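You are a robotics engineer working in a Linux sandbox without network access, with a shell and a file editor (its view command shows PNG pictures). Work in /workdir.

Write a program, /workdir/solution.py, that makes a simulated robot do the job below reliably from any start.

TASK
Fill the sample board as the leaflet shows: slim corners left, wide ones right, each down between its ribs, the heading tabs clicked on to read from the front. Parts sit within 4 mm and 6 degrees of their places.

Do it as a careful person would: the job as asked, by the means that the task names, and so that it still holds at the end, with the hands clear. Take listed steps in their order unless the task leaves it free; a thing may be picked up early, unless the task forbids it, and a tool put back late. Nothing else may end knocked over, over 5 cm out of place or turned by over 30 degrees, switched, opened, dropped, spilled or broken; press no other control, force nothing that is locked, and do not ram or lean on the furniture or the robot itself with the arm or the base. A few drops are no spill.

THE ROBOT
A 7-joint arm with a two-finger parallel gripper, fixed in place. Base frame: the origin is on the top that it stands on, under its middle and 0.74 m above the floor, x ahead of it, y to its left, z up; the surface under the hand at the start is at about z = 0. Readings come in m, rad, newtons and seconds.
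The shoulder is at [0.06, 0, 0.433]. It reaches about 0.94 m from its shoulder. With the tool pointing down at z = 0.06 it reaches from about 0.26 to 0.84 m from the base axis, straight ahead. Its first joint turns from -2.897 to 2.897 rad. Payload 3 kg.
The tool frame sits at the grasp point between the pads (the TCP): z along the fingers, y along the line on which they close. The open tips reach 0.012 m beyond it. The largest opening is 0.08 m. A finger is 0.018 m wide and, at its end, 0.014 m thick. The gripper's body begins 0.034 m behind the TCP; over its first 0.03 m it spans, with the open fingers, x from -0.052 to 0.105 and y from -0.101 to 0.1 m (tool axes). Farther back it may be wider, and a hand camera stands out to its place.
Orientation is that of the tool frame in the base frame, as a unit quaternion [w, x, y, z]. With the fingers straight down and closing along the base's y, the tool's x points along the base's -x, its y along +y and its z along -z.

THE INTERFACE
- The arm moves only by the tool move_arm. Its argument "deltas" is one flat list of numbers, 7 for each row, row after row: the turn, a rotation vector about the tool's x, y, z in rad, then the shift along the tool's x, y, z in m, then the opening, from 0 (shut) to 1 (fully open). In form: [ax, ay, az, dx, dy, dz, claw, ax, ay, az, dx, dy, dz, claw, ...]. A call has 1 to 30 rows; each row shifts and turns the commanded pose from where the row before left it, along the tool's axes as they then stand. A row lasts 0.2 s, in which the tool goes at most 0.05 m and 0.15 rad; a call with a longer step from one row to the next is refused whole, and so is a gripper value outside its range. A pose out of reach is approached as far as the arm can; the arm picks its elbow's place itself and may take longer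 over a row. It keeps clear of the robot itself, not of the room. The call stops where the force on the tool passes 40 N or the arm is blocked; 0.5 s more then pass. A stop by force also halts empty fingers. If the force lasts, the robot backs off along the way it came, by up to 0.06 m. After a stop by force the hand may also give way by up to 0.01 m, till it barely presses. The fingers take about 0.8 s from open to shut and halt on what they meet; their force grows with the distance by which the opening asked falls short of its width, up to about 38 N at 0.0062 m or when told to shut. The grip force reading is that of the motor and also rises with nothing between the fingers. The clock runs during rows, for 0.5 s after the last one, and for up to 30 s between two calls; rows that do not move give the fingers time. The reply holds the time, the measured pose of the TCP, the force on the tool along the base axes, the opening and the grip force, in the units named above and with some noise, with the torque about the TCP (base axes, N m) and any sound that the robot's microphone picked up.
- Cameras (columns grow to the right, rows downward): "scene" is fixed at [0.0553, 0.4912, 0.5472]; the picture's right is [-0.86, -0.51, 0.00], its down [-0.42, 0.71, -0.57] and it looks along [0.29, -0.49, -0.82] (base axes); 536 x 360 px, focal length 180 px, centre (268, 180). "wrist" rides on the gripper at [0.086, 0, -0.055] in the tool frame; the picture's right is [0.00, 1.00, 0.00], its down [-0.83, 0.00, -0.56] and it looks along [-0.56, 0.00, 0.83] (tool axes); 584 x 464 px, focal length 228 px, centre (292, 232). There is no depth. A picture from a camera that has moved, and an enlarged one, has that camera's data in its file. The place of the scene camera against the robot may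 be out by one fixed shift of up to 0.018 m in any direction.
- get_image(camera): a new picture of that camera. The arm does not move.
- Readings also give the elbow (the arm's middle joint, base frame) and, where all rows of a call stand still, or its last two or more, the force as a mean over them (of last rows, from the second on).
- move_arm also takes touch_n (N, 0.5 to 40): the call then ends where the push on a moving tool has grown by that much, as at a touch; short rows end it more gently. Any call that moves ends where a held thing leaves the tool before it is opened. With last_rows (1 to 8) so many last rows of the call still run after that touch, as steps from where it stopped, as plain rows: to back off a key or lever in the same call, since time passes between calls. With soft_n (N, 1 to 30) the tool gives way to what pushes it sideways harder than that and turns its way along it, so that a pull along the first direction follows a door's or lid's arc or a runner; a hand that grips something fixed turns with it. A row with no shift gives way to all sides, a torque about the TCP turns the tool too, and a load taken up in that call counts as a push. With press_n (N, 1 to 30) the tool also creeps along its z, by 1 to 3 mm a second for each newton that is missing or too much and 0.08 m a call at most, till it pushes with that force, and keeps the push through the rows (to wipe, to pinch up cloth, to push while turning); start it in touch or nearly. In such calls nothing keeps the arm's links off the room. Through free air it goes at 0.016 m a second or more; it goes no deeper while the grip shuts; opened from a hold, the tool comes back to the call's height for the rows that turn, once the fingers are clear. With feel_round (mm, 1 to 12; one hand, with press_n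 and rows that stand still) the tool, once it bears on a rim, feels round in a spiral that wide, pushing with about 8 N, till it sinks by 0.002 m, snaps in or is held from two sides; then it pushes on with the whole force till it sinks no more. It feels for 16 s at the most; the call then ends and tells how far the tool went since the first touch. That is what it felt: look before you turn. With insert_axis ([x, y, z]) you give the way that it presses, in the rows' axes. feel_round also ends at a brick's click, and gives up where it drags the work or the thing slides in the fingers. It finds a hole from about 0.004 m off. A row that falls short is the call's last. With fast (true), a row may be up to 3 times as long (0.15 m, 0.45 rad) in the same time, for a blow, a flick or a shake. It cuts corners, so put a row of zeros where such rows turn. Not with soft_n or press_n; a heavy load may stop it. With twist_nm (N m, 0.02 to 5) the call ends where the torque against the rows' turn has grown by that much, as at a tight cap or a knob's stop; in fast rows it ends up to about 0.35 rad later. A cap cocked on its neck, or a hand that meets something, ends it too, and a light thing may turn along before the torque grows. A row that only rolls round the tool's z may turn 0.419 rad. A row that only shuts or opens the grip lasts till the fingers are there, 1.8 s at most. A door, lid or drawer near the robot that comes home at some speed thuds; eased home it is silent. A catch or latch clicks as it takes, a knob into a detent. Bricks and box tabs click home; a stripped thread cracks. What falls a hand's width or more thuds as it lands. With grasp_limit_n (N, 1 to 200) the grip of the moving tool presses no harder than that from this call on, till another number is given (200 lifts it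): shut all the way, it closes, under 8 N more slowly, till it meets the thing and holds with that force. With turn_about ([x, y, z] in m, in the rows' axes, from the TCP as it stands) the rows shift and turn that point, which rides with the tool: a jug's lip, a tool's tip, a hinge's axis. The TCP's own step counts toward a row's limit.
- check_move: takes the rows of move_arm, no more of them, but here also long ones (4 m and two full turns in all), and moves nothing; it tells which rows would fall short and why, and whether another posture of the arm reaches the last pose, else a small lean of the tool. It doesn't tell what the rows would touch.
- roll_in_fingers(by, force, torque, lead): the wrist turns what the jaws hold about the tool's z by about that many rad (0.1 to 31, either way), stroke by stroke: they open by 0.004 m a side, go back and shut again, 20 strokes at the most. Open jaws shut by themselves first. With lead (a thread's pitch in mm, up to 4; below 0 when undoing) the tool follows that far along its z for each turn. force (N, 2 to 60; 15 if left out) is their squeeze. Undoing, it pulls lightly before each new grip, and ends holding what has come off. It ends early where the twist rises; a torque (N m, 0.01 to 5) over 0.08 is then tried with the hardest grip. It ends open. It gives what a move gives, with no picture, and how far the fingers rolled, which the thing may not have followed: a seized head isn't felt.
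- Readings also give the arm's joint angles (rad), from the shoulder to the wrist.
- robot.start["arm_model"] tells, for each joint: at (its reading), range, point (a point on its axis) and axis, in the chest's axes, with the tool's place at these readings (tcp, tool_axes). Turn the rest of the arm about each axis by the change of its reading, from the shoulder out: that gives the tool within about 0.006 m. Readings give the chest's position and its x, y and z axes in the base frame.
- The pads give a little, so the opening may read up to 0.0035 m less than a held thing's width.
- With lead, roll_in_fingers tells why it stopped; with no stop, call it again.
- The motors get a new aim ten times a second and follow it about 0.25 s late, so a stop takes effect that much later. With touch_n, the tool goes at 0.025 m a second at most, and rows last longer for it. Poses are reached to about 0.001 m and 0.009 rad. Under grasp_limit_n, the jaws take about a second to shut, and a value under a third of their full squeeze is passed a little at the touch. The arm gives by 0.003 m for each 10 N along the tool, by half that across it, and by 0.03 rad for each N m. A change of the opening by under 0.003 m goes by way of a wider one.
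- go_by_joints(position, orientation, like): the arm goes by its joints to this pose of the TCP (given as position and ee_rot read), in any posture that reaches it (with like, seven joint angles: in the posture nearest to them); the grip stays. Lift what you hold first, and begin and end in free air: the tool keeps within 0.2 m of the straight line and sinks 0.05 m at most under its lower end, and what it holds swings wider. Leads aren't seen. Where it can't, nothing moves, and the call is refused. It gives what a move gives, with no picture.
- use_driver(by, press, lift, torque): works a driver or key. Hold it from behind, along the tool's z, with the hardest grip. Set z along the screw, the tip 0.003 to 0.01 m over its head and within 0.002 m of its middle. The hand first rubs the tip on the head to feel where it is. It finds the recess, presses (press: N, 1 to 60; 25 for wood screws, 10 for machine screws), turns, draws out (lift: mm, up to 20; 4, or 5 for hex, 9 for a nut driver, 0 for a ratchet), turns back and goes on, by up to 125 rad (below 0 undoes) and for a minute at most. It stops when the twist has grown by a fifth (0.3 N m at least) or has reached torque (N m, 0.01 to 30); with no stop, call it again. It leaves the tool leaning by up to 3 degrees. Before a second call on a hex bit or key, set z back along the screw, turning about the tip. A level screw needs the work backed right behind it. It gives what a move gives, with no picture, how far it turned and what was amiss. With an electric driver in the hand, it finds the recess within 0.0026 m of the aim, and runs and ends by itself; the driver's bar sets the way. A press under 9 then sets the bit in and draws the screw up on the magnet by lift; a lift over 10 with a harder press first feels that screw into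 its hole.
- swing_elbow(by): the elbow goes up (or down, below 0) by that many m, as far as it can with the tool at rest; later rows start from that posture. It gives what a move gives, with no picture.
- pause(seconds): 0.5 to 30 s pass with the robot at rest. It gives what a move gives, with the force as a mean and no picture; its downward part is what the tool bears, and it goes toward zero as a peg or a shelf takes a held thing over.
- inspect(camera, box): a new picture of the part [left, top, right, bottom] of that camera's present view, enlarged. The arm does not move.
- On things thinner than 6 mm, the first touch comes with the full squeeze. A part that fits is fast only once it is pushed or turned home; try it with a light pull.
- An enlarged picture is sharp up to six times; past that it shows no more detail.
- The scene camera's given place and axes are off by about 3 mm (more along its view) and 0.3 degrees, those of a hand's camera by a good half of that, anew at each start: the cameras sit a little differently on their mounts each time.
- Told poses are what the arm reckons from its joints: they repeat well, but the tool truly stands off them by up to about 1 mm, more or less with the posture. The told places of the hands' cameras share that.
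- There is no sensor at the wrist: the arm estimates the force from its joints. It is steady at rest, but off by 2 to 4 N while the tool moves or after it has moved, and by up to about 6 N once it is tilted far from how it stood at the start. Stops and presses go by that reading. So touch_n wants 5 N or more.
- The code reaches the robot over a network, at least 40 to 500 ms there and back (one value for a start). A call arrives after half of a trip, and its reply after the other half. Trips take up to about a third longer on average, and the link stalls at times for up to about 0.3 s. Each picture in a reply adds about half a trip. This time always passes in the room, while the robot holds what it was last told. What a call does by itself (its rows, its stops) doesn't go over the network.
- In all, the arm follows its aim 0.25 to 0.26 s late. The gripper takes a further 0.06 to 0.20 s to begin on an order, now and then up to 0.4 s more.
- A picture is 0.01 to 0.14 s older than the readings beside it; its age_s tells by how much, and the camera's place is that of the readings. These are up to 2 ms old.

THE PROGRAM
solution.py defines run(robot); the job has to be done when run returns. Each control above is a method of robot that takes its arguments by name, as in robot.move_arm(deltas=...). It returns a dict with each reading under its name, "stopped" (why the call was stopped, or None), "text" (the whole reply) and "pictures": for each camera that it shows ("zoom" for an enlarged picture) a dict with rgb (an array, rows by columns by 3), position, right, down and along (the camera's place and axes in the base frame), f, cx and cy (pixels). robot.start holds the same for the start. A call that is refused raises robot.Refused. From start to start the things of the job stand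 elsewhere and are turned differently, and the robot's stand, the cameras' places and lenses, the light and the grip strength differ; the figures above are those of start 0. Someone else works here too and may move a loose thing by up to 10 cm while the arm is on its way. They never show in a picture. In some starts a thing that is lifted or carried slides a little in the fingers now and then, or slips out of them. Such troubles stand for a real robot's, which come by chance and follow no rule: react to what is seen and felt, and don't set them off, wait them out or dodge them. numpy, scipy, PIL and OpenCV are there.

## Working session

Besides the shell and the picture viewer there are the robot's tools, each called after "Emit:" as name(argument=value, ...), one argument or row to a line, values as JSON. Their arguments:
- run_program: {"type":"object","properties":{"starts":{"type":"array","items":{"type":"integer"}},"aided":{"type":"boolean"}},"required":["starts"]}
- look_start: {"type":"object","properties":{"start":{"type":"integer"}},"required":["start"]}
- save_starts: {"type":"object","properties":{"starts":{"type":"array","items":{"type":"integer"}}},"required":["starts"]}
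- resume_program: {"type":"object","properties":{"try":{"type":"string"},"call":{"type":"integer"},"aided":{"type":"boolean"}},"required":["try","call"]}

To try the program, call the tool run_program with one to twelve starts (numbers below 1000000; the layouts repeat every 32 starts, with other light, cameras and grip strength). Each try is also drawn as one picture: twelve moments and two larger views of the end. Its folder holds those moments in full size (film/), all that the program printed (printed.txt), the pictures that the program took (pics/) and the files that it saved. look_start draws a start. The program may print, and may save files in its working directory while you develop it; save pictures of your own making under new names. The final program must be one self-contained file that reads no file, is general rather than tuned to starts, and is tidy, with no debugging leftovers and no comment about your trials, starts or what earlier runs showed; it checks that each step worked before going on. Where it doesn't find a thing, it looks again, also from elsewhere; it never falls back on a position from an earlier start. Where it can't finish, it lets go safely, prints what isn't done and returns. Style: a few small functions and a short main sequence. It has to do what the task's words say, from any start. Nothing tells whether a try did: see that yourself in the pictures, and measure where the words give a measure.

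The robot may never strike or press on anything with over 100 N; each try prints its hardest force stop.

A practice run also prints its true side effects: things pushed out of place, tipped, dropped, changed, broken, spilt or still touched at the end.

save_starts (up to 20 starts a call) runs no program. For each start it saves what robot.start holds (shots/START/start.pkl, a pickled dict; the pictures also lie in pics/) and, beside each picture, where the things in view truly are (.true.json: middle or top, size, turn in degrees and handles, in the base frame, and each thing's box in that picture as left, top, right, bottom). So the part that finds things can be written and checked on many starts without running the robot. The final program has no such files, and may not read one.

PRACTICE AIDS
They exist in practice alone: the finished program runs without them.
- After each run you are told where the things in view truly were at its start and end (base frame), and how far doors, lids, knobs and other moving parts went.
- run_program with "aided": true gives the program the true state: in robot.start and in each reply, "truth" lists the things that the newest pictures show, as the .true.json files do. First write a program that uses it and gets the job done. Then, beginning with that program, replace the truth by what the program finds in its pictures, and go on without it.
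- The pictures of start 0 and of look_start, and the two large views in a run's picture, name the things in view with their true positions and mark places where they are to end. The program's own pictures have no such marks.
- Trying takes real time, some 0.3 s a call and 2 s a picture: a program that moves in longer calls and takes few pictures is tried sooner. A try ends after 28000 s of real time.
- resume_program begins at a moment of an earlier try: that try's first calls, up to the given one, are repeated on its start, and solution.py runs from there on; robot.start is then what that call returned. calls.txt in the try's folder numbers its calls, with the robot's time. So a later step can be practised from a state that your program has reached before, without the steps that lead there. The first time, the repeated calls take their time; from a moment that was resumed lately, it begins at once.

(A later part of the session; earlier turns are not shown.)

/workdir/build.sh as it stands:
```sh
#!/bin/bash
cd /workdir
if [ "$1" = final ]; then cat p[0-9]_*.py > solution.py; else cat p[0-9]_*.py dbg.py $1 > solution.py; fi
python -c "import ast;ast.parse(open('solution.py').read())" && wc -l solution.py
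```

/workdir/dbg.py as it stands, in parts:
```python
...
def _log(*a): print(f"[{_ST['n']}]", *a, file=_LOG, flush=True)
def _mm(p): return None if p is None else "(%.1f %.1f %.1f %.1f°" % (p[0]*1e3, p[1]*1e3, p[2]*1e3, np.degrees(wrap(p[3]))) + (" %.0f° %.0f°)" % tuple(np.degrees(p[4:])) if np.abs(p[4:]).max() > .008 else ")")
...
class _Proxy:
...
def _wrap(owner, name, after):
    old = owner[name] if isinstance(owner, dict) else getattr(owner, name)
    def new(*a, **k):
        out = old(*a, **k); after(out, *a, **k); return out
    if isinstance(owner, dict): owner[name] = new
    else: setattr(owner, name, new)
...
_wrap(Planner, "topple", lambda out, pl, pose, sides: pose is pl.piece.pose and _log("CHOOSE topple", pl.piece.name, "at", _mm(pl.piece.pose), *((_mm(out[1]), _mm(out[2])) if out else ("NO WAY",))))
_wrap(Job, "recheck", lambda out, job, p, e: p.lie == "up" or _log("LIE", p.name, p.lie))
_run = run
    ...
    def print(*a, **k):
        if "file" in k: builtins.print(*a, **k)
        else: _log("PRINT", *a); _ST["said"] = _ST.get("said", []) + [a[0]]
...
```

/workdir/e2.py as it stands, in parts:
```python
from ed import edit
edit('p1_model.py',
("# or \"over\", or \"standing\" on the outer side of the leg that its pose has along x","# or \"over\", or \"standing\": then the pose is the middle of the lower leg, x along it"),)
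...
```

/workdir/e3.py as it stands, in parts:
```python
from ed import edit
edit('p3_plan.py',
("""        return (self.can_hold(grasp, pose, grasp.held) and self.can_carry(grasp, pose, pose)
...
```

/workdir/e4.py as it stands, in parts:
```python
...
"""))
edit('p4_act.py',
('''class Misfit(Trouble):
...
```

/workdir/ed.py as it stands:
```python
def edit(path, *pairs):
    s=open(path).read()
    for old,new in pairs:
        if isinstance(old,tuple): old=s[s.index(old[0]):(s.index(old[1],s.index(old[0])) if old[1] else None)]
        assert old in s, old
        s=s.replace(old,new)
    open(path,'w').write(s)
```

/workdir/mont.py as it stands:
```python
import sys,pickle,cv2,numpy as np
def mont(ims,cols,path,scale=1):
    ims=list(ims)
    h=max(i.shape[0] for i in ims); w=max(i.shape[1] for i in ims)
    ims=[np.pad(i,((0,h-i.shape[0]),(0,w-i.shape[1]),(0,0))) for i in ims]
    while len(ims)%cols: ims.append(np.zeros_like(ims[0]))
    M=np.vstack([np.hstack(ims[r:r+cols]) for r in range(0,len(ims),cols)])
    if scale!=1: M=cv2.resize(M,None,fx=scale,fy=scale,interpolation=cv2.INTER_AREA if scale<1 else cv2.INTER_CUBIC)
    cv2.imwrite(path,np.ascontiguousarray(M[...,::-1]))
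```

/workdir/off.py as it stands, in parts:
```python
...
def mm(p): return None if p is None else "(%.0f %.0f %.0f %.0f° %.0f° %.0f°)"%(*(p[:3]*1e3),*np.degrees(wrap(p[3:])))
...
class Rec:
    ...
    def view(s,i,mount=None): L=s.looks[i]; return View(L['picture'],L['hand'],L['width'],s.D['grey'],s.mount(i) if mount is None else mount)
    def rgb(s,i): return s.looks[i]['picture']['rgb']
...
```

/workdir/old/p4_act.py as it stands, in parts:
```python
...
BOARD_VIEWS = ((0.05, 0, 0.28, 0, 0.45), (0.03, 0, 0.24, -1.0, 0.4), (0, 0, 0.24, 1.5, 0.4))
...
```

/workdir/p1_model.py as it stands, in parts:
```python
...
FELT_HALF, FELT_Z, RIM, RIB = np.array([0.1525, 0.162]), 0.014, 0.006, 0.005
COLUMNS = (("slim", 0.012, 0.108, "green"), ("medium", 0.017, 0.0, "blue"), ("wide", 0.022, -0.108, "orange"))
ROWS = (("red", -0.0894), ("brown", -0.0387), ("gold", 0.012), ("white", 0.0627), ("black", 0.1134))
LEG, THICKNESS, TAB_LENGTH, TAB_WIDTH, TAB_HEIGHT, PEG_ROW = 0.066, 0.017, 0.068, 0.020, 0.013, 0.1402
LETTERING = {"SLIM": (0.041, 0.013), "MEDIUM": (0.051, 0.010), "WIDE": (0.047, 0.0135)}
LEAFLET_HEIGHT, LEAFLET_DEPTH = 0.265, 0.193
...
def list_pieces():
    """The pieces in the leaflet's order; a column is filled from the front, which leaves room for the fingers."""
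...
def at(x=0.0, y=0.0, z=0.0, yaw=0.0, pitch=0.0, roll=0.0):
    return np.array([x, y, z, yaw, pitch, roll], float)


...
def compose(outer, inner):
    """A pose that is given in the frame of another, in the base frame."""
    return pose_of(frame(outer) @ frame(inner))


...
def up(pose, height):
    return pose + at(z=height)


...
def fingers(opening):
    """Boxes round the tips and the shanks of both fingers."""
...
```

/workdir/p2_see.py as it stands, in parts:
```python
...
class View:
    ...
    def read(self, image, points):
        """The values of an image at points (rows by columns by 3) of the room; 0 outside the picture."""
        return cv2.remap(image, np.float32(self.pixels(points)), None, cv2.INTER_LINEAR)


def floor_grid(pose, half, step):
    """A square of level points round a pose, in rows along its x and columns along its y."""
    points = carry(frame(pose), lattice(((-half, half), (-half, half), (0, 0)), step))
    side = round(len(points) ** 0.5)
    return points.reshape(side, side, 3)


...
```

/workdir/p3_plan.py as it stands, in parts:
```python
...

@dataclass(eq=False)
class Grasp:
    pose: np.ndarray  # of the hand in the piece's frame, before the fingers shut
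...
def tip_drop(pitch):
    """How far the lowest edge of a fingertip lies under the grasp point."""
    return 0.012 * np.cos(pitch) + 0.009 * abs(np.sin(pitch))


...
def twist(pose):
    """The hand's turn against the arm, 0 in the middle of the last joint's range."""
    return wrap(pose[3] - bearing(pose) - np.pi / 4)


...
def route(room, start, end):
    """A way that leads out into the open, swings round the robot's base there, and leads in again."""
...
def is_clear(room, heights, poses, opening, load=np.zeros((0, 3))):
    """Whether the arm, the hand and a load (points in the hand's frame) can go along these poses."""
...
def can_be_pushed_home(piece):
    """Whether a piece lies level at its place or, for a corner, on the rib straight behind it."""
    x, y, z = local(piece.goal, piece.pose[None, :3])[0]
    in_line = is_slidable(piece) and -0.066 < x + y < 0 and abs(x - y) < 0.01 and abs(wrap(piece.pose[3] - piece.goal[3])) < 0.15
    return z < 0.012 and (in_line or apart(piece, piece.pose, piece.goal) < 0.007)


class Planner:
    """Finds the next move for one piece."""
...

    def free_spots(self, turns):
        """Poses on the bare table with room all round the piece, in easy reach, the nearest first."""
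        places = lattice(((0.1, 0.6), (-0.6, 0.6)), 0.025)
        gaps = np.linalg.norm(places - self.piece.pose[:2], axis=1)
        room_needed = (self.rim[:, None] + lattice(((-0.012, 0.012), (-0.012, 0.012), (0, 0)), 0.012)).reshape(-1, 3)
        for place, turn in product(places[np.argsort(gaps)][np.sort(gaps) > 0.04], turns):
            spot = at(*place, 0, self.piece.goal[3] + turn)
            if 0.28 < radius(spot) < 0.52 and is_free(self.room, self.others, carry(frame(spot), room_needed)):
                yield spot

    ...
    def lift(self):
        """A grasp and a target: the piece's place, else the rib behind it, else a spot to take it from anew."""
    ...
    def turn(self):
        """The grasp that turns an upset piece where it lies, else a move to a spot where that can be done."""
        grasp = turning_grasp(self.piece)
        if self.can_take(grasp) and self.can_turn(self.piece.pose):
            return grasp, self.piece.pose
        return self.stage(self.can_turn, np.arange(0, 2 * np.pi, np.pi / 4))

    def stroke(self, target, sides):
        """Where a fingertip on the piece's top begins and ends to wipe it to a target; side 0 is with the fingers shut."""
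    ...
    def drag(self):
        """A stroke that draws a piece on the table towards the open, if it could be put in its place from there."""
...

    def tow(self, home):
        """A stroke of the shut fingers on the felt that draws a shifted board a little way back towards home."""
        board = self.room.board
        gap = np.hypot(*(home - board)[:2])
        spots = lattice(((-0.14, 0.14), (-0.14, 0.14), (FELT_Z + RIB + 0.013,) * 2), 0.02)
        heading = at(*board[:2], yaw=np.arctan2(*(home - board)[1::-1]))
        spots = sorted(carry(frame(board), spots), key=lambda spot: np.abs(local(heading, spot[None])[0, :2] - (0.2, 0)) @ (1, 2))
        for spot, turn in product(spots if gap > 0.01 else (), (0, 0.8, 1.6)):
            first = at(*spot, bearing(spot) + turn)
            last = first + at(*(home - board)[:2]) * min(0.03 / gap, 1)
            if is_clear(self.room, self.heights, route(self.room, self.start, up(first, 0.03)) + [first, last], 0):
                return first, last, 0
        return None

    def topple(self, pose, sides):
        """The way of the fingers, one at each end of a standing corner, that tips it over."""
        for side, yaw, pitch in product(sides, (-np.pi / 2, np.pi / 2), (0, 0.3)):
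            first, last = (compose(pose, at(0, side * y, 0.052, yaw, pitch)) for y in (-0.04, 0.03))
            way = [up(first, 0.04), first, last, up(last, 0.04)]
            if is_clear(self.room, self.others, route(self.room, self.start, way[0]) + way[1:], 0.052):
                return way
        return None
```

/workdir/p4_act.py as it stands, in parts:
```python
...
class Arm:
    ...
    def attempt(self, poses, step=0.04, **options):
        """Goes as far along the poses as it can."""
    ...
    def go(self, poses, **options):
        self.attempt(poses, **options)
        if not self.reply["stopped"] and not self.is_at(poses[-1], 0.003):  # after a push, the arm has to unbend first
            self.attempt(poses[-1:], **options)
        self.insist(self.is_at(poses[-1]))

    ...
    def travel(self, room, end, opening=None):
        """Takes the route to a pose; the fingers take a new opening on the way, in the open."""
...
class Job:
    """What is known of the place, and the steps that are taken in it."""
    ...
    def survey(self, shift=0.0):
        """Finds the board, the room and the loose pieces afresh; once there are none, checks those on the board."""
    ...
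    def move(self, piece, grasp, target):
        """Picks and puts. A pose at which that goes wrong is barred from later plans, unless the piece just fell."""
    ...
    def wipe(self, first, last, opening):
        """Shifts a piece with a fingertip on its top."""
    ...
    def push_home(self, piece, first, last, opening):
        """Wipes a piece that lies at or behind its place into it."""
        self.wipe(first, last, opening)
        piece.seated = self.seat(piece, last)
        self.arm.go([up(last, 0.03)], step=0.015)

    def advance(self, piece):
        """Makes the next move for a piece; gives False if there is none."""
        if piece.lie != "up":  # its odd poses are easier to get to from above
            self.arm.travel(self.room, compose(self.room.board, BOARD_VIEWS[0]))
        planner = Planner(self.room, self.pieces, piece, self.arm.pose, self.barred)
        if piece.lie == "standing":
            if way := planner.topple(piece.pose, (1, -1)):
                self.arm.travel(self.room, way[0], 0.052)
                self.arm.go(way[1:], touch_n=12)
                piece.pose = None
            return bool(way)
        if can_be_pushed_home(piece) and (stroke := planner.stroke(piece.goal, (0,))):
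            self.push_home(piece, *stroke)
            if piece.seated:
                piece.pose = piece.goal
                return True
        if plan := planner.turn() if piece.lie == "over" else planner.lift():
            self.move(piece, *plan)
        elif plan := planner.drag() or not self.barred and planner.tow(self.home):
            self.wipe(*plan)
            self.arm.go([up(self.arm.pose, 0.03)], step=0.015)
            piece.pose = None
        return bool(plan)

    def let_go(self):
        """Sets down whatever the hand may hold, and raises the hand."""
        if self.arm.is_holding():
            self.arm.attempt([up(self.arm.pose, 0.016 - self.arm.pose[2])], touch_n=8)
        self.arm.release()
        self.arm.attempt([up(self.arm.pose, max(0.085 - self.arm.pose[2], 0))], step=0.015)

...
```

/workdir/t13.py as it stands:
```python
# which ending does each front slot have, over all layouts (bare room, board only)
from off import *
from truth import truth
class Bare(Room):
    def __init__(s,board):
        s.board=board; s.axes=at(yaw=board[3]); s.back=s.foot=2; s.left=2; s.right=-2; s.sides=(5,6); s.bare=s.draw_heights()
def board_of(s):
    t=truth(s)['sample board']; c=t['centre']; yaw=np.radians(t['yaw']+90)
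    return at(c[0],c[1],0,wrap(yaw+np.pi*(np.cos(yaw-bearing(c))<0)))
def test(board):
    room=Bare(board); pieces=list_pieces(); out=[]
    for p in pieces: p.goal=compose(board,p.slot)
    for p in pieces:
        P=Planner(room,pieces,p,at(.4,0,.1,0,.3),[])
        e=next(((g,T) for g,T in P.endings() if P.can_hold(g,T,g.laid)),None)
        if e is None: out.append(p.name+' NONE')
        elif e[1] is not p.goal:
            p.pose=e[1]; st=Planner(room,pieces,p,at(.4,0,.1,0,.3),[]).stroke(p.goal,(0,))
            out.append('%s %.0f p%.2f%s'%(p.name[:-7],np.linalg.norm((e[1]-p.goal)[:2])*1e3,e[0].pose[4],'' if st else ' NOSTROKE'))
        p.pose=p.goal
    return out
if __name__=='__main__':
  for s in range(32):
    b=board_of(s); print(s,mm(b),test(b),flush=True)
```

```bash
cd /workdir && grep -E "TOW|move_arm" runs/023_start15/log.txt | sed -E "s/ +/ /g" | cut -c1-190
```

```text
[40] TOW 8 0.05 0 (480.7 242.0 32.0 29.9°) (510.7 242.0 32.0 29.9°)
[42] move_arm 1 [406.0, -52.0, 259.8] w0.0 F [1.0, 2.0, -1.0] q4 2.53 side 0 t67 
[46] move_arm 1 [481.2, 242.2, 42.0] w0.0 F [1.0, 1.0, 0.0] q4 2.31 side 0 t72 
[47] move_arm 10 {'touch_n': 6} [480.8, 241.8, 31.7] w0.0 F [1.0, 0.0, 0.0] q4 2.30 side 1 t75 stopped in row 9: the force on the tool changed by as much as was asked 
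[48] move_arm 4 {'press_n': 8} [480.8, 241.8, 31.6] w0.0 F [-1.0, -1.0, 8.0] q4 2.30 side 1 t76 
[49] move_arm 16 {'press_n': 8} [497.4, 242.0, 26.9] w0.2 F [-1.0, -0.0, 0.0] q4 2.24 side -1 t79 stopped in row 13: the force on the tool passed its limit at 40 N (the readings are from aft
[50] move_arm 4 {'press_n': 8} [497.5, 241.6, 26.5] w0.0 F [-2.0, -1.0, 6.0] q4 2.24 side -1 t81 
[51] move_arm 8 {'press_n': 8} [499.1, 241.9, 26.9] w0.0 F [2.0, -1.0, -1.0] q4 2.23 side -1 t82 stopped in row 5: the force on the tool passed its limit at 40 N (the readings are from after
[52] move_arm 4 {'press_n': 8} [499.0, 241.9, 26.6] w0.0 F [-1.0, -2.0, 6.0] q4 2.23 side -1 t84 
[53] move_arm 8 {'press_n': 8} [499.9, 241.0, 27.0] w0.0 F [1.0, -1.0, -1.0] q4 2.23 side -1 t85 stopped in row 6: the force on the tool passed its limit at 40 N (the readings are from after
[54] move_arm 2 [499.6, 242.1, 57.3] w0.0 F [2.0, -2.0, -2.0] q4 2.27 side -2 t86 
[56] move_arm 1 [454.4, 242.1, 56.8] w80.0 F [2.0, -1.0, -1.0] q4 2.40 side -1 t89 
[100] TOWED (5.5 0.5 0.0 -0.1°)
[100] TOW 15 -0.05 0 (262.3 248.9 32.0 142.6°) (232.3 248.9 32.0 142.6°)
[102] move_arm 1 [406.3, -51.2, 260.8] w0.0 F [2.0, 2.0, -2.0] q4 2.52 side 2 t161 
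[107] move_arm 1 [261.4, 249.5, 41.5] w0.0 F [2.0, -0.0, -2.0] q4 2.78 side -0 t168 
[108] move_arm 9 {'touch_n': 6} [261.9, 248.4, 31.7] w0.0 F [2.0, 0.0, -2.0] q4 2.76 side 0 t170 stopped in row 8: the force on the tool changed by as much as was asked 
[109] move_arm 4 {'press_n': 15} [261.9, 248.3, 31.5] w0.0 F [-1.0, -3.0, 14.0] q4 2.76 side 1 t171 
[110] move_arm 16 {'press_n': 15} [239.8, 250.8, 31.5] w0.0 F [3.0, -1.0, 0.0] q4 2.79 side 3 t175 stopped in row 16: the force on the tool passed its limit at 40 N (the readings are from af
[111] move_arm 4 {'press_n': 15} [240.0, 250.9, 31.4] w0.4 F [2.0, -4.0, 16.0] q4 2.79 side 2 t177 
[112] move_arm 4 {'press_n': 15} [235.6, 250.1, 31.6] w0.0 F [12.0, -3.0, 15.0] q4 2.80 side 4 t178 
[113] move_arm 3 [231.8, 248.0, 56.8] w0.0 F [3.0, -2.0, -2.0] q4 2.86 side 3 t179 
[114] move_arm 1 [236.4, 250.0, 62.0] w0.0 F [3.0, -1.0, 0.0] q4 2.85 side 5 t180 
[116] move_arm 1 [261.7, 286.3, 61.8] w80.0 F [0.0, -0.0, -1.0] q4 2.74 side 4 t183 
[160] TOWED (-1.3 0.1 0.0 0.0°)
[160] TOW 8 0 0.05 (358.0 376.9 32.0 51.7°) (358.0 406.9 32.0 51.7°)
[162] move_arm 1 [406.3, -51.1, 259.7] w0.0 F [2.0, 0.0, 2.0] q4 2.53 side 1 t256 
[167] move_arm 1 [357.9, 377.1, 41.9] w0.0 F [2.0, 1.0, -1.0] q4 2.33 side 1 t264 
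[168] move_arm 9 {'touch_n': 6} [358.2, 376.6, 31.6] w0.0 F [0.0, 0.0, 0.0] q4 2.31 side 1 t266 stopped in row 7: the force on the tool changed by as much as was asked 
[169] move_arm 4 {'press_n': 8} [358.2, 376.6, 31.5] w0.0 F [-2.0, -3.0, 8.0] q4 2.31 side 2 t267 
[170] move_arm 16 {'press_n': 8} [357.5, 396.2, 26.7] w0.0 F [1.0, 1.0, -1.0] q4 2.25 side 1 t270 stopped in row 13: the force on the tool passed its limit at 40 N (the readings are from aft
[171] move_arm 4 {'press_n': 8} [357.6, 396.3, 26.6] w0.0 F [-1.0, -2.0, 8.0] q4 2.25 side 1 t272 
[172] move_arm 8 {'press_n': 8} [357.8, 399.3, 26.5] w0.0 F [3.0, 0.0, -0.0] q4 2.24 side 2 t273 stopped in row 6: the force on the tool passed its limit at 40 N (the readings are from after
[173] move_arm 4 {'press_n': 8} [357.8, 399.2, 26.5] w0.0 F [1.0, -3.0, 8.0] q4 2.24 side 2 t275 
[174] move_arm 4 {'press_n': 8} [358.3, 401.8, 26.6] w0.0 F [2.0, -1.0, -0.0] q4 2.24 side 2 t276 stopped in row 4: the force on the tool passed its limit at 40 N (the readings are from afte
[175] move_arm 3 [357.6, 401.7, 56.9] w0.0 F [2.0, 0.0, -1.0] q4 2.28 side 2 t277 
[176] move_arm 1 [357.8, 401.6, 56.6] w80.0 F [2.0, 0.0, -1.0] q4 2.28 side 1 t279 
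[219] TOWED (-0.0 -0.1 0.0 0.1°)
[219] TOW 15 0 -0.05 (368.8 96.4 32.0 17.3°) (368.8 66.4 32.0 17.3°)
[221] move_arm 1 [406.4, -50.6, 259.3] w0.0 F [1.0, 1.0, -0.0] q4 2.53 side 2 t350 
[224] move_arm 1 [369.1, 96.9, 42.3] w0.0 F [2.0, -1.0, -0.0] q4 2.77 side -2 t355 
[225] move_arm 10 {'touch_n': 6} [368.7, 96.6, 31.7] w0.0 F [2.0, -1.0, 1.0] q4 2.75 side 1 t357 stopped in row 8: the force on the tool changed by as much as was asked 
[226] move_arm 4 {'press_n': 15} [368.7, 96.6, 31.5] w0.0 F [-1.0, -2.0, 15.0] q4 2.75 side -2 t358 
[227] move_arm 16 {'press_n': 15} [368.5, 80.4, 26.6] w3.2 F [3.0, 2.0, 1.0] q4 2.75 side 0 t360 stopped in row 10: the force on the tool passed its limit at 40 N (the readings are from afte
[228] move_arm 4 {'press_n': 15} [368.3, 81.1, 26.6] w0.0 F [1.0, 0.0, 13.0] q4 2.75 side -0 t362 
[229] move_arm 8 {'press_n': 15} [369.2, 70.2, 26.4] w1.5 F [2.0, 9.0, 14.0] q4 2.76 side -3 t364 
[230] move_arm 3 [368.0, 66.3, 51.7] w0.0 F [1.0, -0.0, -0.0] q4 2.81 side -1 t365 
[231] move_arm 1 [369.8, 70.2, 56.6] w0.0 F [0.0, -2.0, -1.0] q4 2.81 side -5 t366 
[233] move_arm 1 [401.6, 77.8, 56.2] w80.0 F [3.0, -2.0, -0.0] q4 2.73 side -6 t369 
[275] TOWED (-0.3 0.6 0.0 -0.0°)
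```

```bash
cd /workdir && cat > x_tow.py <<'E'

def _run(robot):
    job = Job(robot); job.survey(); arm = job.arm
    b = job.room.board; p = job.pieces[13]
    first = compose(p.goal, at(.02, .011, .012 + .0012, np.pi / 2))
    if abs(twist(first)) > 1.6: first = compose(first, at(yaw=np.pi))
    arm.travel(job.room, up(first, .03), 0)
    arm.attempt([first], touch_n=8)
    for k in range(1, 16):
        arm.attempt([first + k * .003 * at(np.cos(b[3]), np.sin(b[3]))], step=.001)
        if arm.reply["stopped"]: break
    arm.attempt([arm.pose - at(.004)]); arm.go([up(arm.pose, .03)], step=.015)
    job.survey(); _log("TOWED", _mm(job.room.board - b))
E
./build.sh x_tow.py
```

```text
1259 solution.py
```

Emit:
run_program(
  starts=[15],
)

```text
start 15: the program ran to its end; ended at 127 s after 91 calls; force stops 2, the hardest at 42 N; side effects: none; picture: runs/024_start15/film.png
truly, at the start (base frame, m): sample board middle [0.36, 0.236, 0.011], turned -92.0 degrees; slim black corner sample middle [0.232, -0.005, 0.009], turned -78.0 degrees; slim white corner sample middle [0.373, 0.486, 0.009], turned -92.0 degrees; slim gold corner sample middle [0.37, -0.179, 0.009], turned -94.0 degrees; slim brown corner sample middle [0.208, 0.627, 0.009], turned -119.0 degrees; slim red corner sample middle [0.443, 0.483, 0.009], turned -87.0 degrees; medium black corner sample middle [0.236, -0.16, 0.009], turned -107.0 degrees; medium white corner sample middle [0.291, 0.479, 0.009], turned -85.0 degrees; medium gold corner sample middle [0.459, 0.637, 0.009], turned -89.0 degrees; medium brown corner sample middle [0.441, -0.016, 0.009], turned -89.0 degrees; medium red corner sample middle [0.371, -0.013, 0.009], turned -94.0 degrees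; wide black corner sample middle [0.447, -0.137, 0.009], turned -94.0 degrees; wide white corner sample middle [0.369, 0.608, 0.009], turned -92.0 degrees; wide gold corner sample middle [0.509, -0.017, 0.009], turned -87.0 degrees; wide brown corner sample middle [0.55, 0.64, 0.009], turned -108.0 degrees; wide red corner sample middle [0.509, 0.484, 0.009], turned -89.0 degrees
truly, at the end (base frame, m): sample board middle [0.292, 0.247, 0.011], turned -92.0 degrees; slim black corner sample middle [0.232, -0.005, 0.009], turned -78.0 degrees; slim white corner sample middle [0.373, 0.486, 0.009], turned -92.0 degrees; slim gold corner sample middle [0.37, -0.179, 0.009], turned -94.0 degrees; slim brown corner sample middle [0.208, 0.627, 0.009], turned -119.0 degrees; slim red corner sample middle [0.443, 0.483, 0.009], turned -87.0 degrees; medium black corner sample middle [0.236, -0.16, 0.009], turned -107.0 degrees; medium white corner sample middle [0.291, 0.479, 0.009], turned -85.0 degrees; medium gold corner sample middle [0.459, 0.637, 0.009], turned -89.0 degrees; medium brown corner sample middle [0.441, -0.016, 0.009], turned -89.0 degrees; medium red corner sample middle [0.371, -0.013, 0.009], turned -94.0 degrees; wide black corner sample middle [0.447, -0.137, 0.009], turned -94.0 degrees; wide white corner sample middle [0.369, 0.608, 0.009], turned -92.0 degrees; wide gold corner sample middle [0.509, -0.017, 0.009], turned -87.0 degrees; wide brown corner sample middle [0.55, 0.64, 0.009], turned -108.0 degrees; wide red corner sample middle [0.509, 0.484, 0.009], turned -89.0 degrees
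0 prints; last:
```

```bash
cd /workdir && grep -E "TOW|move_arm" runs/024_start15/log.txt | sed -E "s/ +/ /g" | cut -c1-150
```

```text
[40] move_arm 1 [405.8, -52.5, 259.5] w0.0 F [2.0, 2.0, -0.0] q4 2.53 side 2 t65 
[44] move_arm 1 {'touch_n': 8} [397.7, 133.3, 31.4] w0.0 F [2.0, 0.0, 0.0] q4 2.65 side 2 t71 stopped in row 1: the force on the tool passed its limit
[45] move_arm 5 [397.9, 133.0, 31.4] w0.0 F [-6.0, -1.0, 13.0] q4 2.65 side -0 t73 
[46] move_arm 7 [399.5, 132.8, 31.7] w0.0 F [-18.0, -1.0, 28.0] q4 2.64 side -1 t75 
[47] move_arm 8 [400.9, 132.6, 31.6] w0.0 F [2.0, 1.0, -0.0] q4 2.64 side -2 t76 stopped in row 4: the force on the tool passed its limit at 42 N (the
[48] move_arm 1 [396.6, 133.0, 31.6] w0.0 F [2.0, 1.0, -1.0] q4 2.65 side -2 t77 
[49] move_arm 3 [396.5, 132.9, 60.9] w0.0 F [2.0, 0.0, -2.0] q4 2.70 side -3 t78 
[50] move_arm 1 [396.3, 132.9, 61.4] w80.0 F [2.0, 1.0, -2.0] q4 2.70 side -2 t80 
[91] TOWED (-67.7 10.5 0.0 0.1°)
```

```bash
cd /workdir && sed -i 's/arm.attempt(\[first\], touch_n=8)/arm.attempt([up(first, .01)]); arm.attempt([first], step=.002, touch_n=8)/' x_tow.py && ./build.sh x_tow.py
```

```text
1259 solution.py
```

Emit:
resume_program(
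  try="024_start15",
  call=91,
)

```text
start 15: the program ran to its end; ended at 281 s after 111 calls; force stops 2, the hardest at 42 N; side effects: none; picture: runs/025_start15/film.png
truly, at the start (base frame, m): sample board middle [0.36, 0.236, 0.011], turned -92.0 degrees; slim black corner sample middle [0.232, -0.005, 0.009], turned -78.0 degrees; slim white corner sample middle [0.373, 0.486, 0.009], turned -92.0 degrees; slim gold corner sample middle [0.37, -0.179, 0.009], turned -94.0 degrees; slim brown corner sample middle [0.208, 0.627, 0.009], turned -119.0 degrees; slim red corner sample middle [0.443, 0.483, 0.009], turned -87.0 degrees; medium black corner sample middle [0.236, -0.16, 0.009], turned -107.0 degrees; medium white corner sample middle [0.291, 0.479, 0.009], turned -85.0 degrees; medium gold corner sample middle [0.459, 0.637, 0.009], turned -89.0 degrees; medium brown corner sample middle [0.441, -0.016, 0.009], turned -89.0 degrees; medium red corner sample middle [0.371, -0.013, 0.009], turned -94.0 degrees; wide black corner sample middle [0.447, -0.137, 0.009], turned -94.0 degrees; wide white corner sample middle [0.369, 0.608, 0.009], turned -92.0 degrees; wide gold corner sample middle [0.509, -0.017, 0.009], turned -87.0 degrees; wide brown corner sample middle [0.55, 0.64, 0.009], turned -108.0 degrees; wide red corner sample middle [0.509, 0.484, 0.009], turned -89.0 degrees
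truly, at the end (base frame, m): sample board middle [0.32, 0.244, 0.011], turned -86.0 degrees; slim black corner sample middle [0.232, -0.005, 0.009], turned -78.0 degrees; slim white corner sample middle [0.373, 0.486, 0.009], turned -92.0 degrees; slim gold corner sample middle [0.37, -0.179, 0.009], turned -94.0 degrees; slim brown corner sample middle [0.208, 0.627, 0.009], turned -119.0 degrees; slim red corner sample middle [0.443, 0.483, 0.009], turned -87.0 degrees; medium black corner sample middle [0.236, -0.16, 0.009], turned -107.0 degrees; medium white corner sample middle [0.291, 0.479, 0.009], turned -85.0 degrees; medium gold corner sample middle [0.459, 0.637, 0.009], turned -89.0 degrees; medium brown corner sample middle [0.441, -0.016, 0.009], turned -89.0 degrees; medium red corner sample middle [0.371, -0.013, 0.009], turned -94.0 degrees; wide black corner sample middle [0.447, -0.137, 0.009], turned -94.0 degrees; wide white corner sample middle [0.369, 0.608, 0.009], turned -92.0 degrees; wide gold corner sample middle [0.509, -0.017, 0.009], turned -87.0 degrees; wide brown corner sample middle [0.55, 0.64, 0.009], turned -108.0 degrees; wide red corner sample middle [0.509, 0.484, 0.009], turned -89.0 degrees
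0 prints; last:
```

```bash
cd /workdir && grep -E "TOW|move_arm|Error" runs/025_start15/log.txt | sed -E "s/ +/ /g" | cut -c1-150
```

```text
[45] move_arm 1 [405.8, -50.4, 260.2] w0.0 F [2.0, -0.0, -0.0] q4 2.53 side -3 t202 
[49] move_arm 1 [329.8, 145.0, 37.6] w0.0 F [2.0, -2.0, 0.0] q4 2.80 side -1 t209 
[50] move_arm 6 {'touch_n': 8} [328.9, 143.6, 27.3] w0.0 F [2.0, -2.0, 1.0] q4 2.78 side 3 t211 
[51] move_arm 4 [332.5, 143.2, 27.3] w0.0 F [2.0, -1.0, -0.0] q4 2.78 side -1 t212 
[52] move_arm 3 [335.4, 143.2, 27.3] w0.0 F [2.0, 0.0, -0.0] q4 2.77 side 2 t213 
[53] move_arm 4 [336.8, 142.8, 27.1] w0.0 F [-2.0, -3.0, -0.0] q4 2.77 side 2 t215 
[54] move_arm 5 [341.1, 143.1, 27.7] w0.0 F [-1.0, -4.0, 2.0] q4 2.76 side 3 t216 
[55] move_arm 4 [343.8, 143.9, 28.0] w0.0 F [-5.0, -2.0, 4.0] q4 2.76 side 2 t218 
[56] move_arm 4 [346.3, 144.1, 27.9] w0.0 F [-8.0, -0.0, 7.0] q4 2.75 side 1 t219 
[57] move_arm 5 [350.9, 143.7, 27.1] w0.0 F [-8.0, 0.0, 6.0] q4 2.74 side 0 t221 
[58] move_arm 3 [352.8, 143.0, 27.2] w0.0 F [-8.0, -1.0, 5.0] q4 2.73 side 0 t222 
[59] move_arm 4 [356.9, 142.6, 26.7] w0.0 F [-8.0, 0.0, 5.0] q4 2.73 side 4 t224 
[60] move_arm 3 [360.2, 143.0, 27.1] w0.0 F [-4.0, 0.0, 0.0] q4 2.72 side 3 t225 
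[61] move_arm 3 [361.8, 142.8, 27.0] w0.0 F [-5.0, -0.0, 2.0] q4 2.71 side -2 t226 
[62] move_arm 4 [365.9, 142.8, 27.0] w0.0 F [-3.0, 1.0, -0.0] q4 2.71 side 2 t227 
[63] move_arm 3 [368.1, 142.8, 27.2] w0.0 F [-4.0, -0.0, 1.0] q4 2.70 side 2 t228 
[64] move_arm 4 [370.9, 142.4, 27.7] w0.0 F [-4.0, 2.0, 0.0] q4 2.70 side 1 t230 
[65] move_arm 4 [374.6, 141.9, 27.7] w0.0 F [-6.0, 0.0, 3.0] q4 2.69 side 0 t231 
[66] move_arm 1 [372.5, 141.4, 26.6] w0.0 F [1.0, -2.0, -1.0] q4 2.69 side 0 t232 
[67] move_arm 3 [372.1, 141.1, 56.6] w0.0 F [2.0, -1.0, -1.0] q4 2.75 side -1 t233 
[69] move_arm 1 [378.4, 144.2, 56.6] w80.0 F [2.0, -1.0, -1.0] q4 2.73 side -2 t236 
[111] TOWED (27.8 -3.1 0.0 5.5°)
```

```bash
cd /workdir && python - <<'E'
from ed import edit
edit('p3_plan.py',
(("    def tow(self, home):","    def topple(self"),
'''    def tow(self, home):
        """The way of the shut fingers, hooked into an empty wide slot, that draws a shifted board back towards home."""
        for (_, x), yaw in product(ROWS[::-1], (np.pi / 2, -np.pi / 2)):
            hook = compose(at(x, COLUMNS[-1][2], FELT_Z, 0.75 * np.pi), at(0.02, 0.011, 0.0132, yaw))
            first = compose(self.room.board, hook)
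            shift = at(*(compose(home, hook) - first)[:2])
            last = first + shift * min(0.04 / (np.linalg.norm(shift) + 1e-6), 1)
            way = [up(first, 0.03), first, last, up(last, 0.03)]
            if np.linalg.norm(shift) > 0.015 and self.can_sweep(way, 0):
                return way
        return None

'''),
("            if is_clear(self.room, self.others, route(self.room, self.start, way[0]) + way[1:], 0.052):\n",
 "            if self.can_sweep(way, TOPPLE_OPENING):\n"),
("    def free_spots(self, turns):", '''    def can_sweep(self, way, opening):
        return is_clear(self.room, self.others, route(self.room, self.start, way[0]) + way[1:], opening)

    def free_spots(self, turns):'''),
("@dataclass(eq=False)\nclass Grasp:", "TOPPLE_OPENING = 0.052\n\n\n@dataclass(eq=False)\nclass Grasp:"),
)
edit('p4_act.py',
(("    def advance(self, piece):","    def let_go(self):"),
'''    def sweep(self, way, opening, force):
        """Pushes something along with the side of the fingers."""
        self.arm.travel(self.room, way[0], opening)
        self.arm.go(way[1:], step=0.004, touch_n=force)

    def advance(self, piece):
        """Makes the next move for a piece; gives False if there is none."""
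        if piece.lie != "up":  # its odd poses are easier to get to from above
            self.arm.travel(self.room, compose(self.room.board, BOARD_VIEWS[0]))
        planner = Planner(self.room, self.pieces, piece, self.arm.pose, self.barred)
        if piece.lie == "standing":
            if way := planner.topple(piece.pose, (1, -1)):
                self.sweep(way, TOPPLE_OPENING, 12)
                piece.pose = None
            return bool(way)
        if can_be_pushed_home(piece) and (stroke := planner.stroke(piece.goal, (0,))):
            self.push_home(piece, *stroke)
            if piece.seated:
                piece.pose = piece.goal
                return True
        if plan := planner.turn() if piece.lie == "over" else planner.lift():
            self.move(piece, *plan)
        elif plan := planner.drag():
            self.wipe(*plan)
            self.arm.go([up(self.arm.pose, 0.03)], step=0.015)
            piece.pose = None
        elif plan := not self.barred and planner.tow(self.home):
            self.sweep(plan, 0, 25)
            piece.pose = None
        return bool(plan)

'''))
edit('dbg.py',('_wrap(Job, "recheck"','_wrap(Planner, "tow", lambda out, pl, home: _log("CHOOSE tow stroke", pl.piece.name, *((_mm(out[1]), _mm(out[2])) if out else ("NO WAY",))))\n_wrap(Job, "recheck"'))
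E
cat > t34.py <<'E'
# shifted boards: how many tows till all slots have an ending
from t13 import *
def none(board): return [o for o in test(board) if 'NONE' in o or 'NOSTROKE' in o]
for s in map(int,sys.argv[1:]):
    home=board_of(s); b=compose(home,at(-.075,.012)); out=[]
    for k in range(4):
        n=none(b); out.append((mm(b),n))
        if not n: break
        pieces=list_pieces(); way=Planner(Bare(b),pieces,pieces[0],at(.4,0,.1,0,.3),[]).tow(home)
        if not way: out.append('NO TOW'); break
        d=(way[2]-way[1])[:2]; d*=1-.007/np.linalg.norm(d); r=(way[1]-b)[:2]; rho2=.15**2
        v=(d*rho2+r*(r@d))/(rho2+r@r); w=(r[0]*v[1]-r[1]*v[0])/rho2
        b=b+at(*v,0,w)
    print(s,out,flush=True)
E
(python t34.py 0 1 3 5 6 10 > /tmp/a.txt &  python t34.py 12 19 20 22 27 28 30 > /tmp/b.txt; wait; cat /tmp/a.txt /tmp/b.txt | sed 's/ 0° 0°)/)/g; s/ corner//g')
```

```text
0 [('(273 241 0 3°)', ['wide red NONE']), ('(300 231 0 7°)', [])]
1 [('(218 245 0 1°)', ['wide red NONE', 'wide brown NONE']), ('(244 234 0 5°)', ['wide red NONE']), ('(270 223 0 9°)', [])]
3 [('(307 -99 0 -49°)', ['wide red 34 p0.70 NOSTROKE']), ('(315 -125 0 -45°)', [])]
5 [('(292 -60 0 -1°)', ['slim red 41 p0.70 NOSTROKE', 'medium red 20 p0.80 NOSTROKE']), ('(318 -72 0 3°)', [])]
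6 [('(257 150 0 -1°)', ['medium red NONE', 'wide red NONE']), ('(283 138 0 3°)', ['medium red NONE', 'wide red 41 p0.70 NOSTROKE']), ('(309 126 0 7°)', [])]
10 [('(196 287 0 4°)', ['wide red NONE', 'wide brown NONE']), ('(223 277 0 8°)', ['wide red NONE']), ('(250 267 0 12°)', ['wide red NONE']), 'NO TOW']
12 [('(280 42 0 4°)', ['slim red NONE', 'medium red NONE']), ('(307 32 0 8°)', [])]
19 [('(233 246 0 3°)', ['wide red NONE']), ('(260 236 0 7°)', ['wide red NONE']), ('(287 226 0 11°)', [])]
20 [('(249 148 0 1°)', ['medium red NONE', 'wide red NONE']), ('(275 137 0 5°)', ['medium red NONE', 'wide red 41 p0.70 NOSTROKE']), ('(301 126 0 9°)', [])]
22 [('(213 301 0 -5°)', ['wide red NONE']), ('(238 288 0 -1°)', ['wide red 41 p0.70 NOSTROKE']), ('(263 274 0 3°)', ['wide red NONE']), 'NO TOW']
27 [('(195 295 0 0°)', ['wide red NONE', 'wide brown 27 p0.70 NOSTROKE']), ('(221 283 0 4°)', ['wide red NONE']), ('(247 272 0 8°)', ['wide red NONE']), 'NO TOW']
28 [('(280 -48 0 -5°)', ['medium red NONE']), ('(305 -61 0 -1°)', [])]
30 [('(213 253 0 -2°)', ['wide red NONE', 'wide brown NONE']), ('(239 240 0 2°)', ['wide red NONE']), ('(265 228 0 6°)', ['wide red NONE']), 'NO TOW']
```

```bash
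cd /workdir && cat > t35.py <<'E'
from off import *
R=Rec(23,15); S=R.surveys[0]; ims=[]
for j in (2,3):
    i=S['pic']-9+j; v=R.view(i,S['mount']); g=floor_grid(compose(S['board'],at(z=.017)),.175,.0005)[::-1,::-1]
    ims.append(np.ascontiguousarray(v.read(R.rgb(i),g)))
mont(ims,2,'v/a.png')
E
python t35.py
```

```text
(no output)
```

View /workdir/v/a.png

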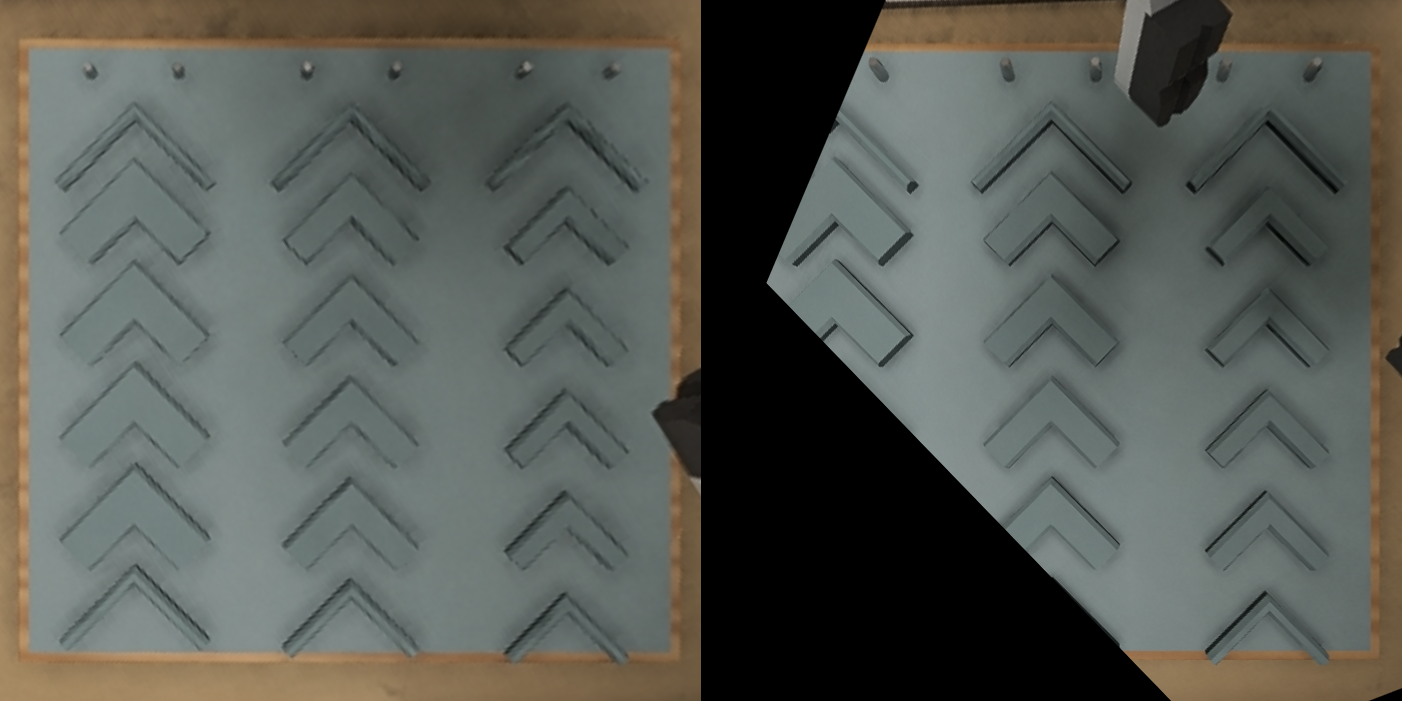

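```bash
cd /workdir && python - <<'E'
from ed import edit
edit('p1_model.py',
("LEG, THICKNESS, TAB_LENGTH, TAB_WIDTH, TAB_HEIGHT, PEG_ROW = 0.066, 0.017, 0.068, 0.020, 0.013, 0.1402\n",
 "LEG, THICKNESS, TAB_LENGTH, TAB_WIDTH, TAB_HEIGHT = 0.066, 0.017, 0.068, 0.020, 0.013\nPEG_ROW, PEG_SPAN = 0.1402, 0.049\n"))
edit('p3_plan.py',
(("    def tow(self, home):","    def topple(self"),
'''    def tow(self, home):
        """Where the hand takes a shifted board by its middle pegs, and where it leaves it back at home."""
        board = self.room.board
        for pitch, yaw in product((0, 0.3, 0.55) if np.hypot(*(home - board)[:2]) > 0.01 else (), (0, np.pi)):
            grip = at(PEG_ROW, 0, FELT_Z + 0.002 + tip_drop(pitch), yaw, pitch)
            first, last = compose(board, grip), compose(home, grip)
            if self.can_sweep([up(first, 0.03), first, last, up(last, 0.03)], PEG_SPAN + 0.015):
                return first, last
        return None

'''))
edit('p4_act.py',
(("    def sweep(self, way","    def advance(self"),
'''    def tow(self, first, last):
        """Draws the board along by a pair of its pegs."""
        self.arm.travel(self.room, up(first, 0.03), PEG_SPAN + 0.015)
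        self.arm.go([first], step=0.004, touch_n=8)
        self.arm.grip(0)
        if abs(self.arm.width - PEG_SPAN) < 0.005:
            self.arm.attempt([last], step=0.004, touch_n=25)
        self.arm.grip(PEG_SPAN + 0.015)
        self.arm.go([up(self.arm.pose, 0.03)], step=0.015)

'''),
("                self.sweep(way, TOPPLE_OPENING, 12)\n","                self.arm.travel(self.room, way[0], TOPPLE_OPENING)\n                self.arm.go(way[1:], touch_n=12)\n"),
("            self.sweep(plan, 0, 25)\n","            self.tow(*plan)\n"))
edit('dbg.py',('*((_mm(out[1]), _mm(out[2])) if out else ("NO WAY",))))\n_wrap(Job, "recheck"','*((_mm(out[0]), _mm(out[1])) if out else ("NO WAY",))))\n_wrap(Job, "recheck"'))
E
cat > x_tow.py <<'E'

def _run(robot):
    job = Job(robot); job.survey(); b = job.room.board
    home = at(.36, .236, 0, b[3])
    job.tow(*Planner(job.room, job.pieces, job.pieces[0], job.arm.pose, []).tow(home))
    job.survey(); _log("TOWED", _mm(job.room.board - b))
E
./build.sh x_tow.py
```

```text
1269 solution.py
```

Emit:
resume_program(
  try="024_start15",
  call=91,
)

```text
start 15: the program ran to its end; ended at 266 s after 96 calls; force stops 1, the hardest at 40 N; side effects: none; picture: runs/026_start15/film.png
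truly, at the start (base frame, m): sample board middle [0.36, 0.236, 0.011], turned -92.0 degrees; slim black corner sample middle [0.232, -0.005, 0.009], turned -78.0 degrees; slim white corner sample middle [0.373, 0.486, 0.009], turned -92.0 degrees; slim gold corner sample middle [0.37, -0.179, 0.009], turned -94.0 degrees; slim brown corner sample middle [0.208, 0.627, 0.009], turned -119.0 degrees; slim red corner sample middle [0.443, 0.483, 0.009], turned -87.0 degrees; medium black corner sample middle [0.236, -0.16, 0.009], turned -107.0 degrees; medium white corner sample middle [0.291, 0.479, 0.009], turned -85.0 degrees; medium gold corner sample middle [0.459, 0.637, 0.009], turned -89.0 degrees; medium brown corner sample middle [0.441, -0.016, 0.009], turned -89.0 degrees; medium red corner sample middle [0.371, -0.013, 0.009], turned -94.0 degrees; wide black corner sample middle [0.447, -0.137, 0.009], turned -94.0 degrees; wide white corner sample middle [0.369, 0.608, 0.009], turned -92.0 degrees; wide gold corner sample middle [0.509, -0.017, 0.009], turned -87.0 degrees; wide brown corner sample middle [0.55, 0.64, 0.009], turned -108.0 degrees; wide red corner sample middle [0.509, 0.484, 0.009], turned -89.0 degrees
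truly, at the end (base frame, m): sample board middle [0.311, 0.244, 0.011], turned -92.0 degrees; slim black corner sample middle [0.232, -0.005, 0.009], turned -78.0 degrees; slim white corner sample middle [0.373, 0.486, 0.009], turned -92.0 degrees; slim gold corner sample middle [0.37, -0.179, 0.009], turned -94.0 degrees; slim brown corner sample middle [0.208, 0.627, 0.009], turned -119.0 degrees; slim red corner sample middle [0.443, 0.483, 0.009], turned -87.0 degrees; medium black corner sample middle [0.236, -0.16, 0.009], turned -107.0 degrees; medium white corner sample middle [0.291, 0.479, 0.009], turned -85.0 degrees; medium gold corner sample middle [0.459, 0.637, 0.009], turned -89.0 degrees; medium brown corner sample middle [0.441, -0.016, 0.009], turned -89.0 degrees; medium red corner sample middle [0.371, -0.013, 0.009], turned -94.0 degrees; wide black corner sample middle [0.447, -0.137, 0.009], turned -94.0 degrees; wide white corner sample middle [0.369, 0.608, 0.009], turned -92.0 degrees; wide gold corner sample middle [0.509, -0.017, 0.009], turned -87.0 degrees; wide brown corner sample middle [0.55, 0.64, 0.009], turned -108.0 degrees; wide red corner sample middle [0.509, 0.484, 0.009], turned -89.0 degrees
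0 prints; last:
```

```bash
cd /workdir && grep -E "TOW|tow|move_arm|Error" runs/026_start15/log.txt | sed -E "s/ +/ /g" | cut -c1-170
```

```text
[41] CHOOSE tow stroke slim red corner (431.9 242.4 28.0 -1.8°) (500.1 231.7 28.0 -1.8°)
[44] move_arm 1 [406.5, -50.6, 260.1] w64.0 F [2.0, -0.0, -2.0] q4 2.52 side 1 t202 
[48] move_arm 8 {'touch_n': 8} [431.1, 242.2, 27.4] w64.0 F [2.0, -2.0, 1.0] q4 2.42 side 3 t210 
[49] move_arm 1 [431.1, 242.3, 27.4] w49.8 F [2.0, -2.0, 1.0] q4 2.42 side 3 t211 
[50] move_arm 18 {'touch_n': 25} [453.4, 238.3, 26.9] w49.8 F [5.0, 1.0, 0.0] q4 2.37 side 1 t213 stopped in row 8: the force on the tool passed its limit at 40 N (the re
[51] move_arm 1 [452.2, 238.5, 26.7] w63.6 F [3.0, -0.0, -1.0] q4 2.37 side 1 t214 
[52] move_arm 3 [452.2, 238.4, 56.2] w63.6 F [3.0, -0.0, -2.0] q4 2.42 side 1 t215 
[53] move_arm 1 [452.1, 238.6, 56.5] w79.6 F [4.0, -1.0, -2.0] q4 2.42 side 1 t216 
[96] TOWED (18.3 -3.0 0.0 -0.5°)
```

```bash
cd /workdir && python - <<'E'
from ed import edit
edit('p4_act.py',
("            self.arm.attempt([last], step=0.004, touch_n=25)\n","            self.arm.attempt([up(first, 0.003), up(last, 0.003), up(last, 0.001)], step=0.004, touch_n=25)\n"),
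('"""Draws the board along by a pair of its pegs."""','"""Draws the board along by a pair of its pegs, with that edge just off the table."""'))
E
./build.sh x_tow.py
```

```text
1269 solution.py
```

Emit:
resume_program(
  try="024_start15",
  call=91,
)

```text
start 15: the program ran to its end; ended at 266 s after 97 calls; force stops 0; side effects: none; picture: runs/027_start15/film.png
truly, at the start (base frame, m): sample board middle [0.36, 0.236, 0.011], turned -92.0 degrees; slim black corner sample middle [0.232, -0.005, 0.009], turned -78.0 degrees; slim white corner sample middle [0.373, 0.486, 0.009], turned -92.0 degrees; slim gold corner sample middle [0.37, -0.179, 0.009], turned -94.0 degrees; slim brown corner sample middle [0.208, 0.627, 0.009], turned -119.0 degrees; slim red corner sample middle [0.443, 0.483, 0.009], turned -87.0 degrees; medium black corner sample middle [0.236, -0.16, 0.009], turned -107.0 degrees; medium white corner sample middle [0.291, 0.479, 0.009], turned -85.0 degrees; medium gold corner sample middle [0.459, 0.637, 0.009], turned -89.0 degrees; medium brown corner sample middle [0.441, -0.016, 0.009], turned -89.0 degrees; medium red corner sample middle [0.371, -0.013, 0.009], turned -94.0 degrees; wide black corner sample middle [0.447, -0.137, 0.009], turned -94.0 degrees; wide white corner sample middle [0.369, 0.608, 0.009], turned -92.0 degrees; wide gold corner sample middle [0.509, -0.017, 0.009], turned -87.0 degrees; wide brown corner sample middle [0.55, 0.64, 0.009], turned -108.0 degrees; wide red corner sample middle [0.509, 0.484, 0.009], turned -89.0 degrees
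truly, at the end (base frame, m): sample board middle [0.353, 0.24, 0.011], turned -93.0 degrees; slim black corner sample middle [0.232, -0.005, 0.009], turned -78.0 degrees; slim white corner sample middle [0.373, 0.486, 0.009], turned -92.0 degrees; slim gold corner sample middle [0.37, -0.179, 0.009], turned -94.0 degrees; slim brown corner sample middle [0.208, 0.627, 0.009], turned -119.0 degrees; slim red corner sample middle [0.443, 0.483, 0.009], turned -87.0 degrees; medium black corner sample middle [0.236, -0.16, 0.009], turned -107.0 degrees; medium white corner sample middle [0.291, 0.479, 0.009], turned -85.0 degrees; medium gold corner sample middle [0.459, 0.637, 0.009], turned -89.0 degrees; medium brown corner sample middle [0.441, -0.016, 0.009], turned -89.0 degrees; medium red corner sample middle [0.371, -0.013, 0.009], turned -94.0 degrees; wide black corner sample middle [0.447, -0.137, 0.009], turned -94.0 degrees; wide white corner sample middle [0.369, 0.608, 0.009], turned -92.0 degrees; wide gold corner sample middle [0.509, -0.017, 0.009], turned -87.0 degrees; wide brown corner sample middle [0.55, 0.64, 0.009], turned -108.0 degrees; wide red corner sample middle [0.509, 0.484, 0.009], turned -89.0 degrees
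0 prints; last:
```

```bash
cd /workdir && grep -E "TOW|tow|move_arm|Error" runs/027_start15/log.txt | sed -E "s/ +/ /g" | cut -c1-170
```

```text
[42] CHOOSE tow stroke slim red corner (431.8 242.5 28.0 -1.7°) (500.1 231.9 28.0 -1.7°)
[45] move_arm 1 [406.3, -51.5, 260.0] w64.0 F [3.0, 0.0, -2.0] q4 2.53 side 1 t200 
[48] move_arm 8 {'touch_n': 8} [432.1, 242.5, 27.8] w64.0 F [1.0, -1.0, 0.0] q4 2.42 side 1 t206 
[49] move_arm 1 [432.2, 242.3, 28.0] w49.8 F [1.0, -1.0, 0.0] q4 2.42 side 1 t208 
[50] move_arm 20 {'touch_n': 25} [497.4, 232.4, 29.7] w49.6 F [-4.0, -1.0, 1.0] q4 2.26 side 0 t212 
[51] move_arm 1 [497.4, 232.4, 29.6] w63.6 F [2.0, -0.0, -0.0] q4 2.26 side 0 t214 
[52] move_arm 3 [499.5, 231.5, 59.4] w63.6 F [2.0, 0.0, -3.0] q4 2.30 side 1 t215 
[54] move_arm 1 [452.6, 231.6, 59.3] w79.6 F [4.0, -1.0, 1.0] q4 2.43 side 2 t217 
[97] TOWED (61.2 -7.2 0.0 -1.1°)
```

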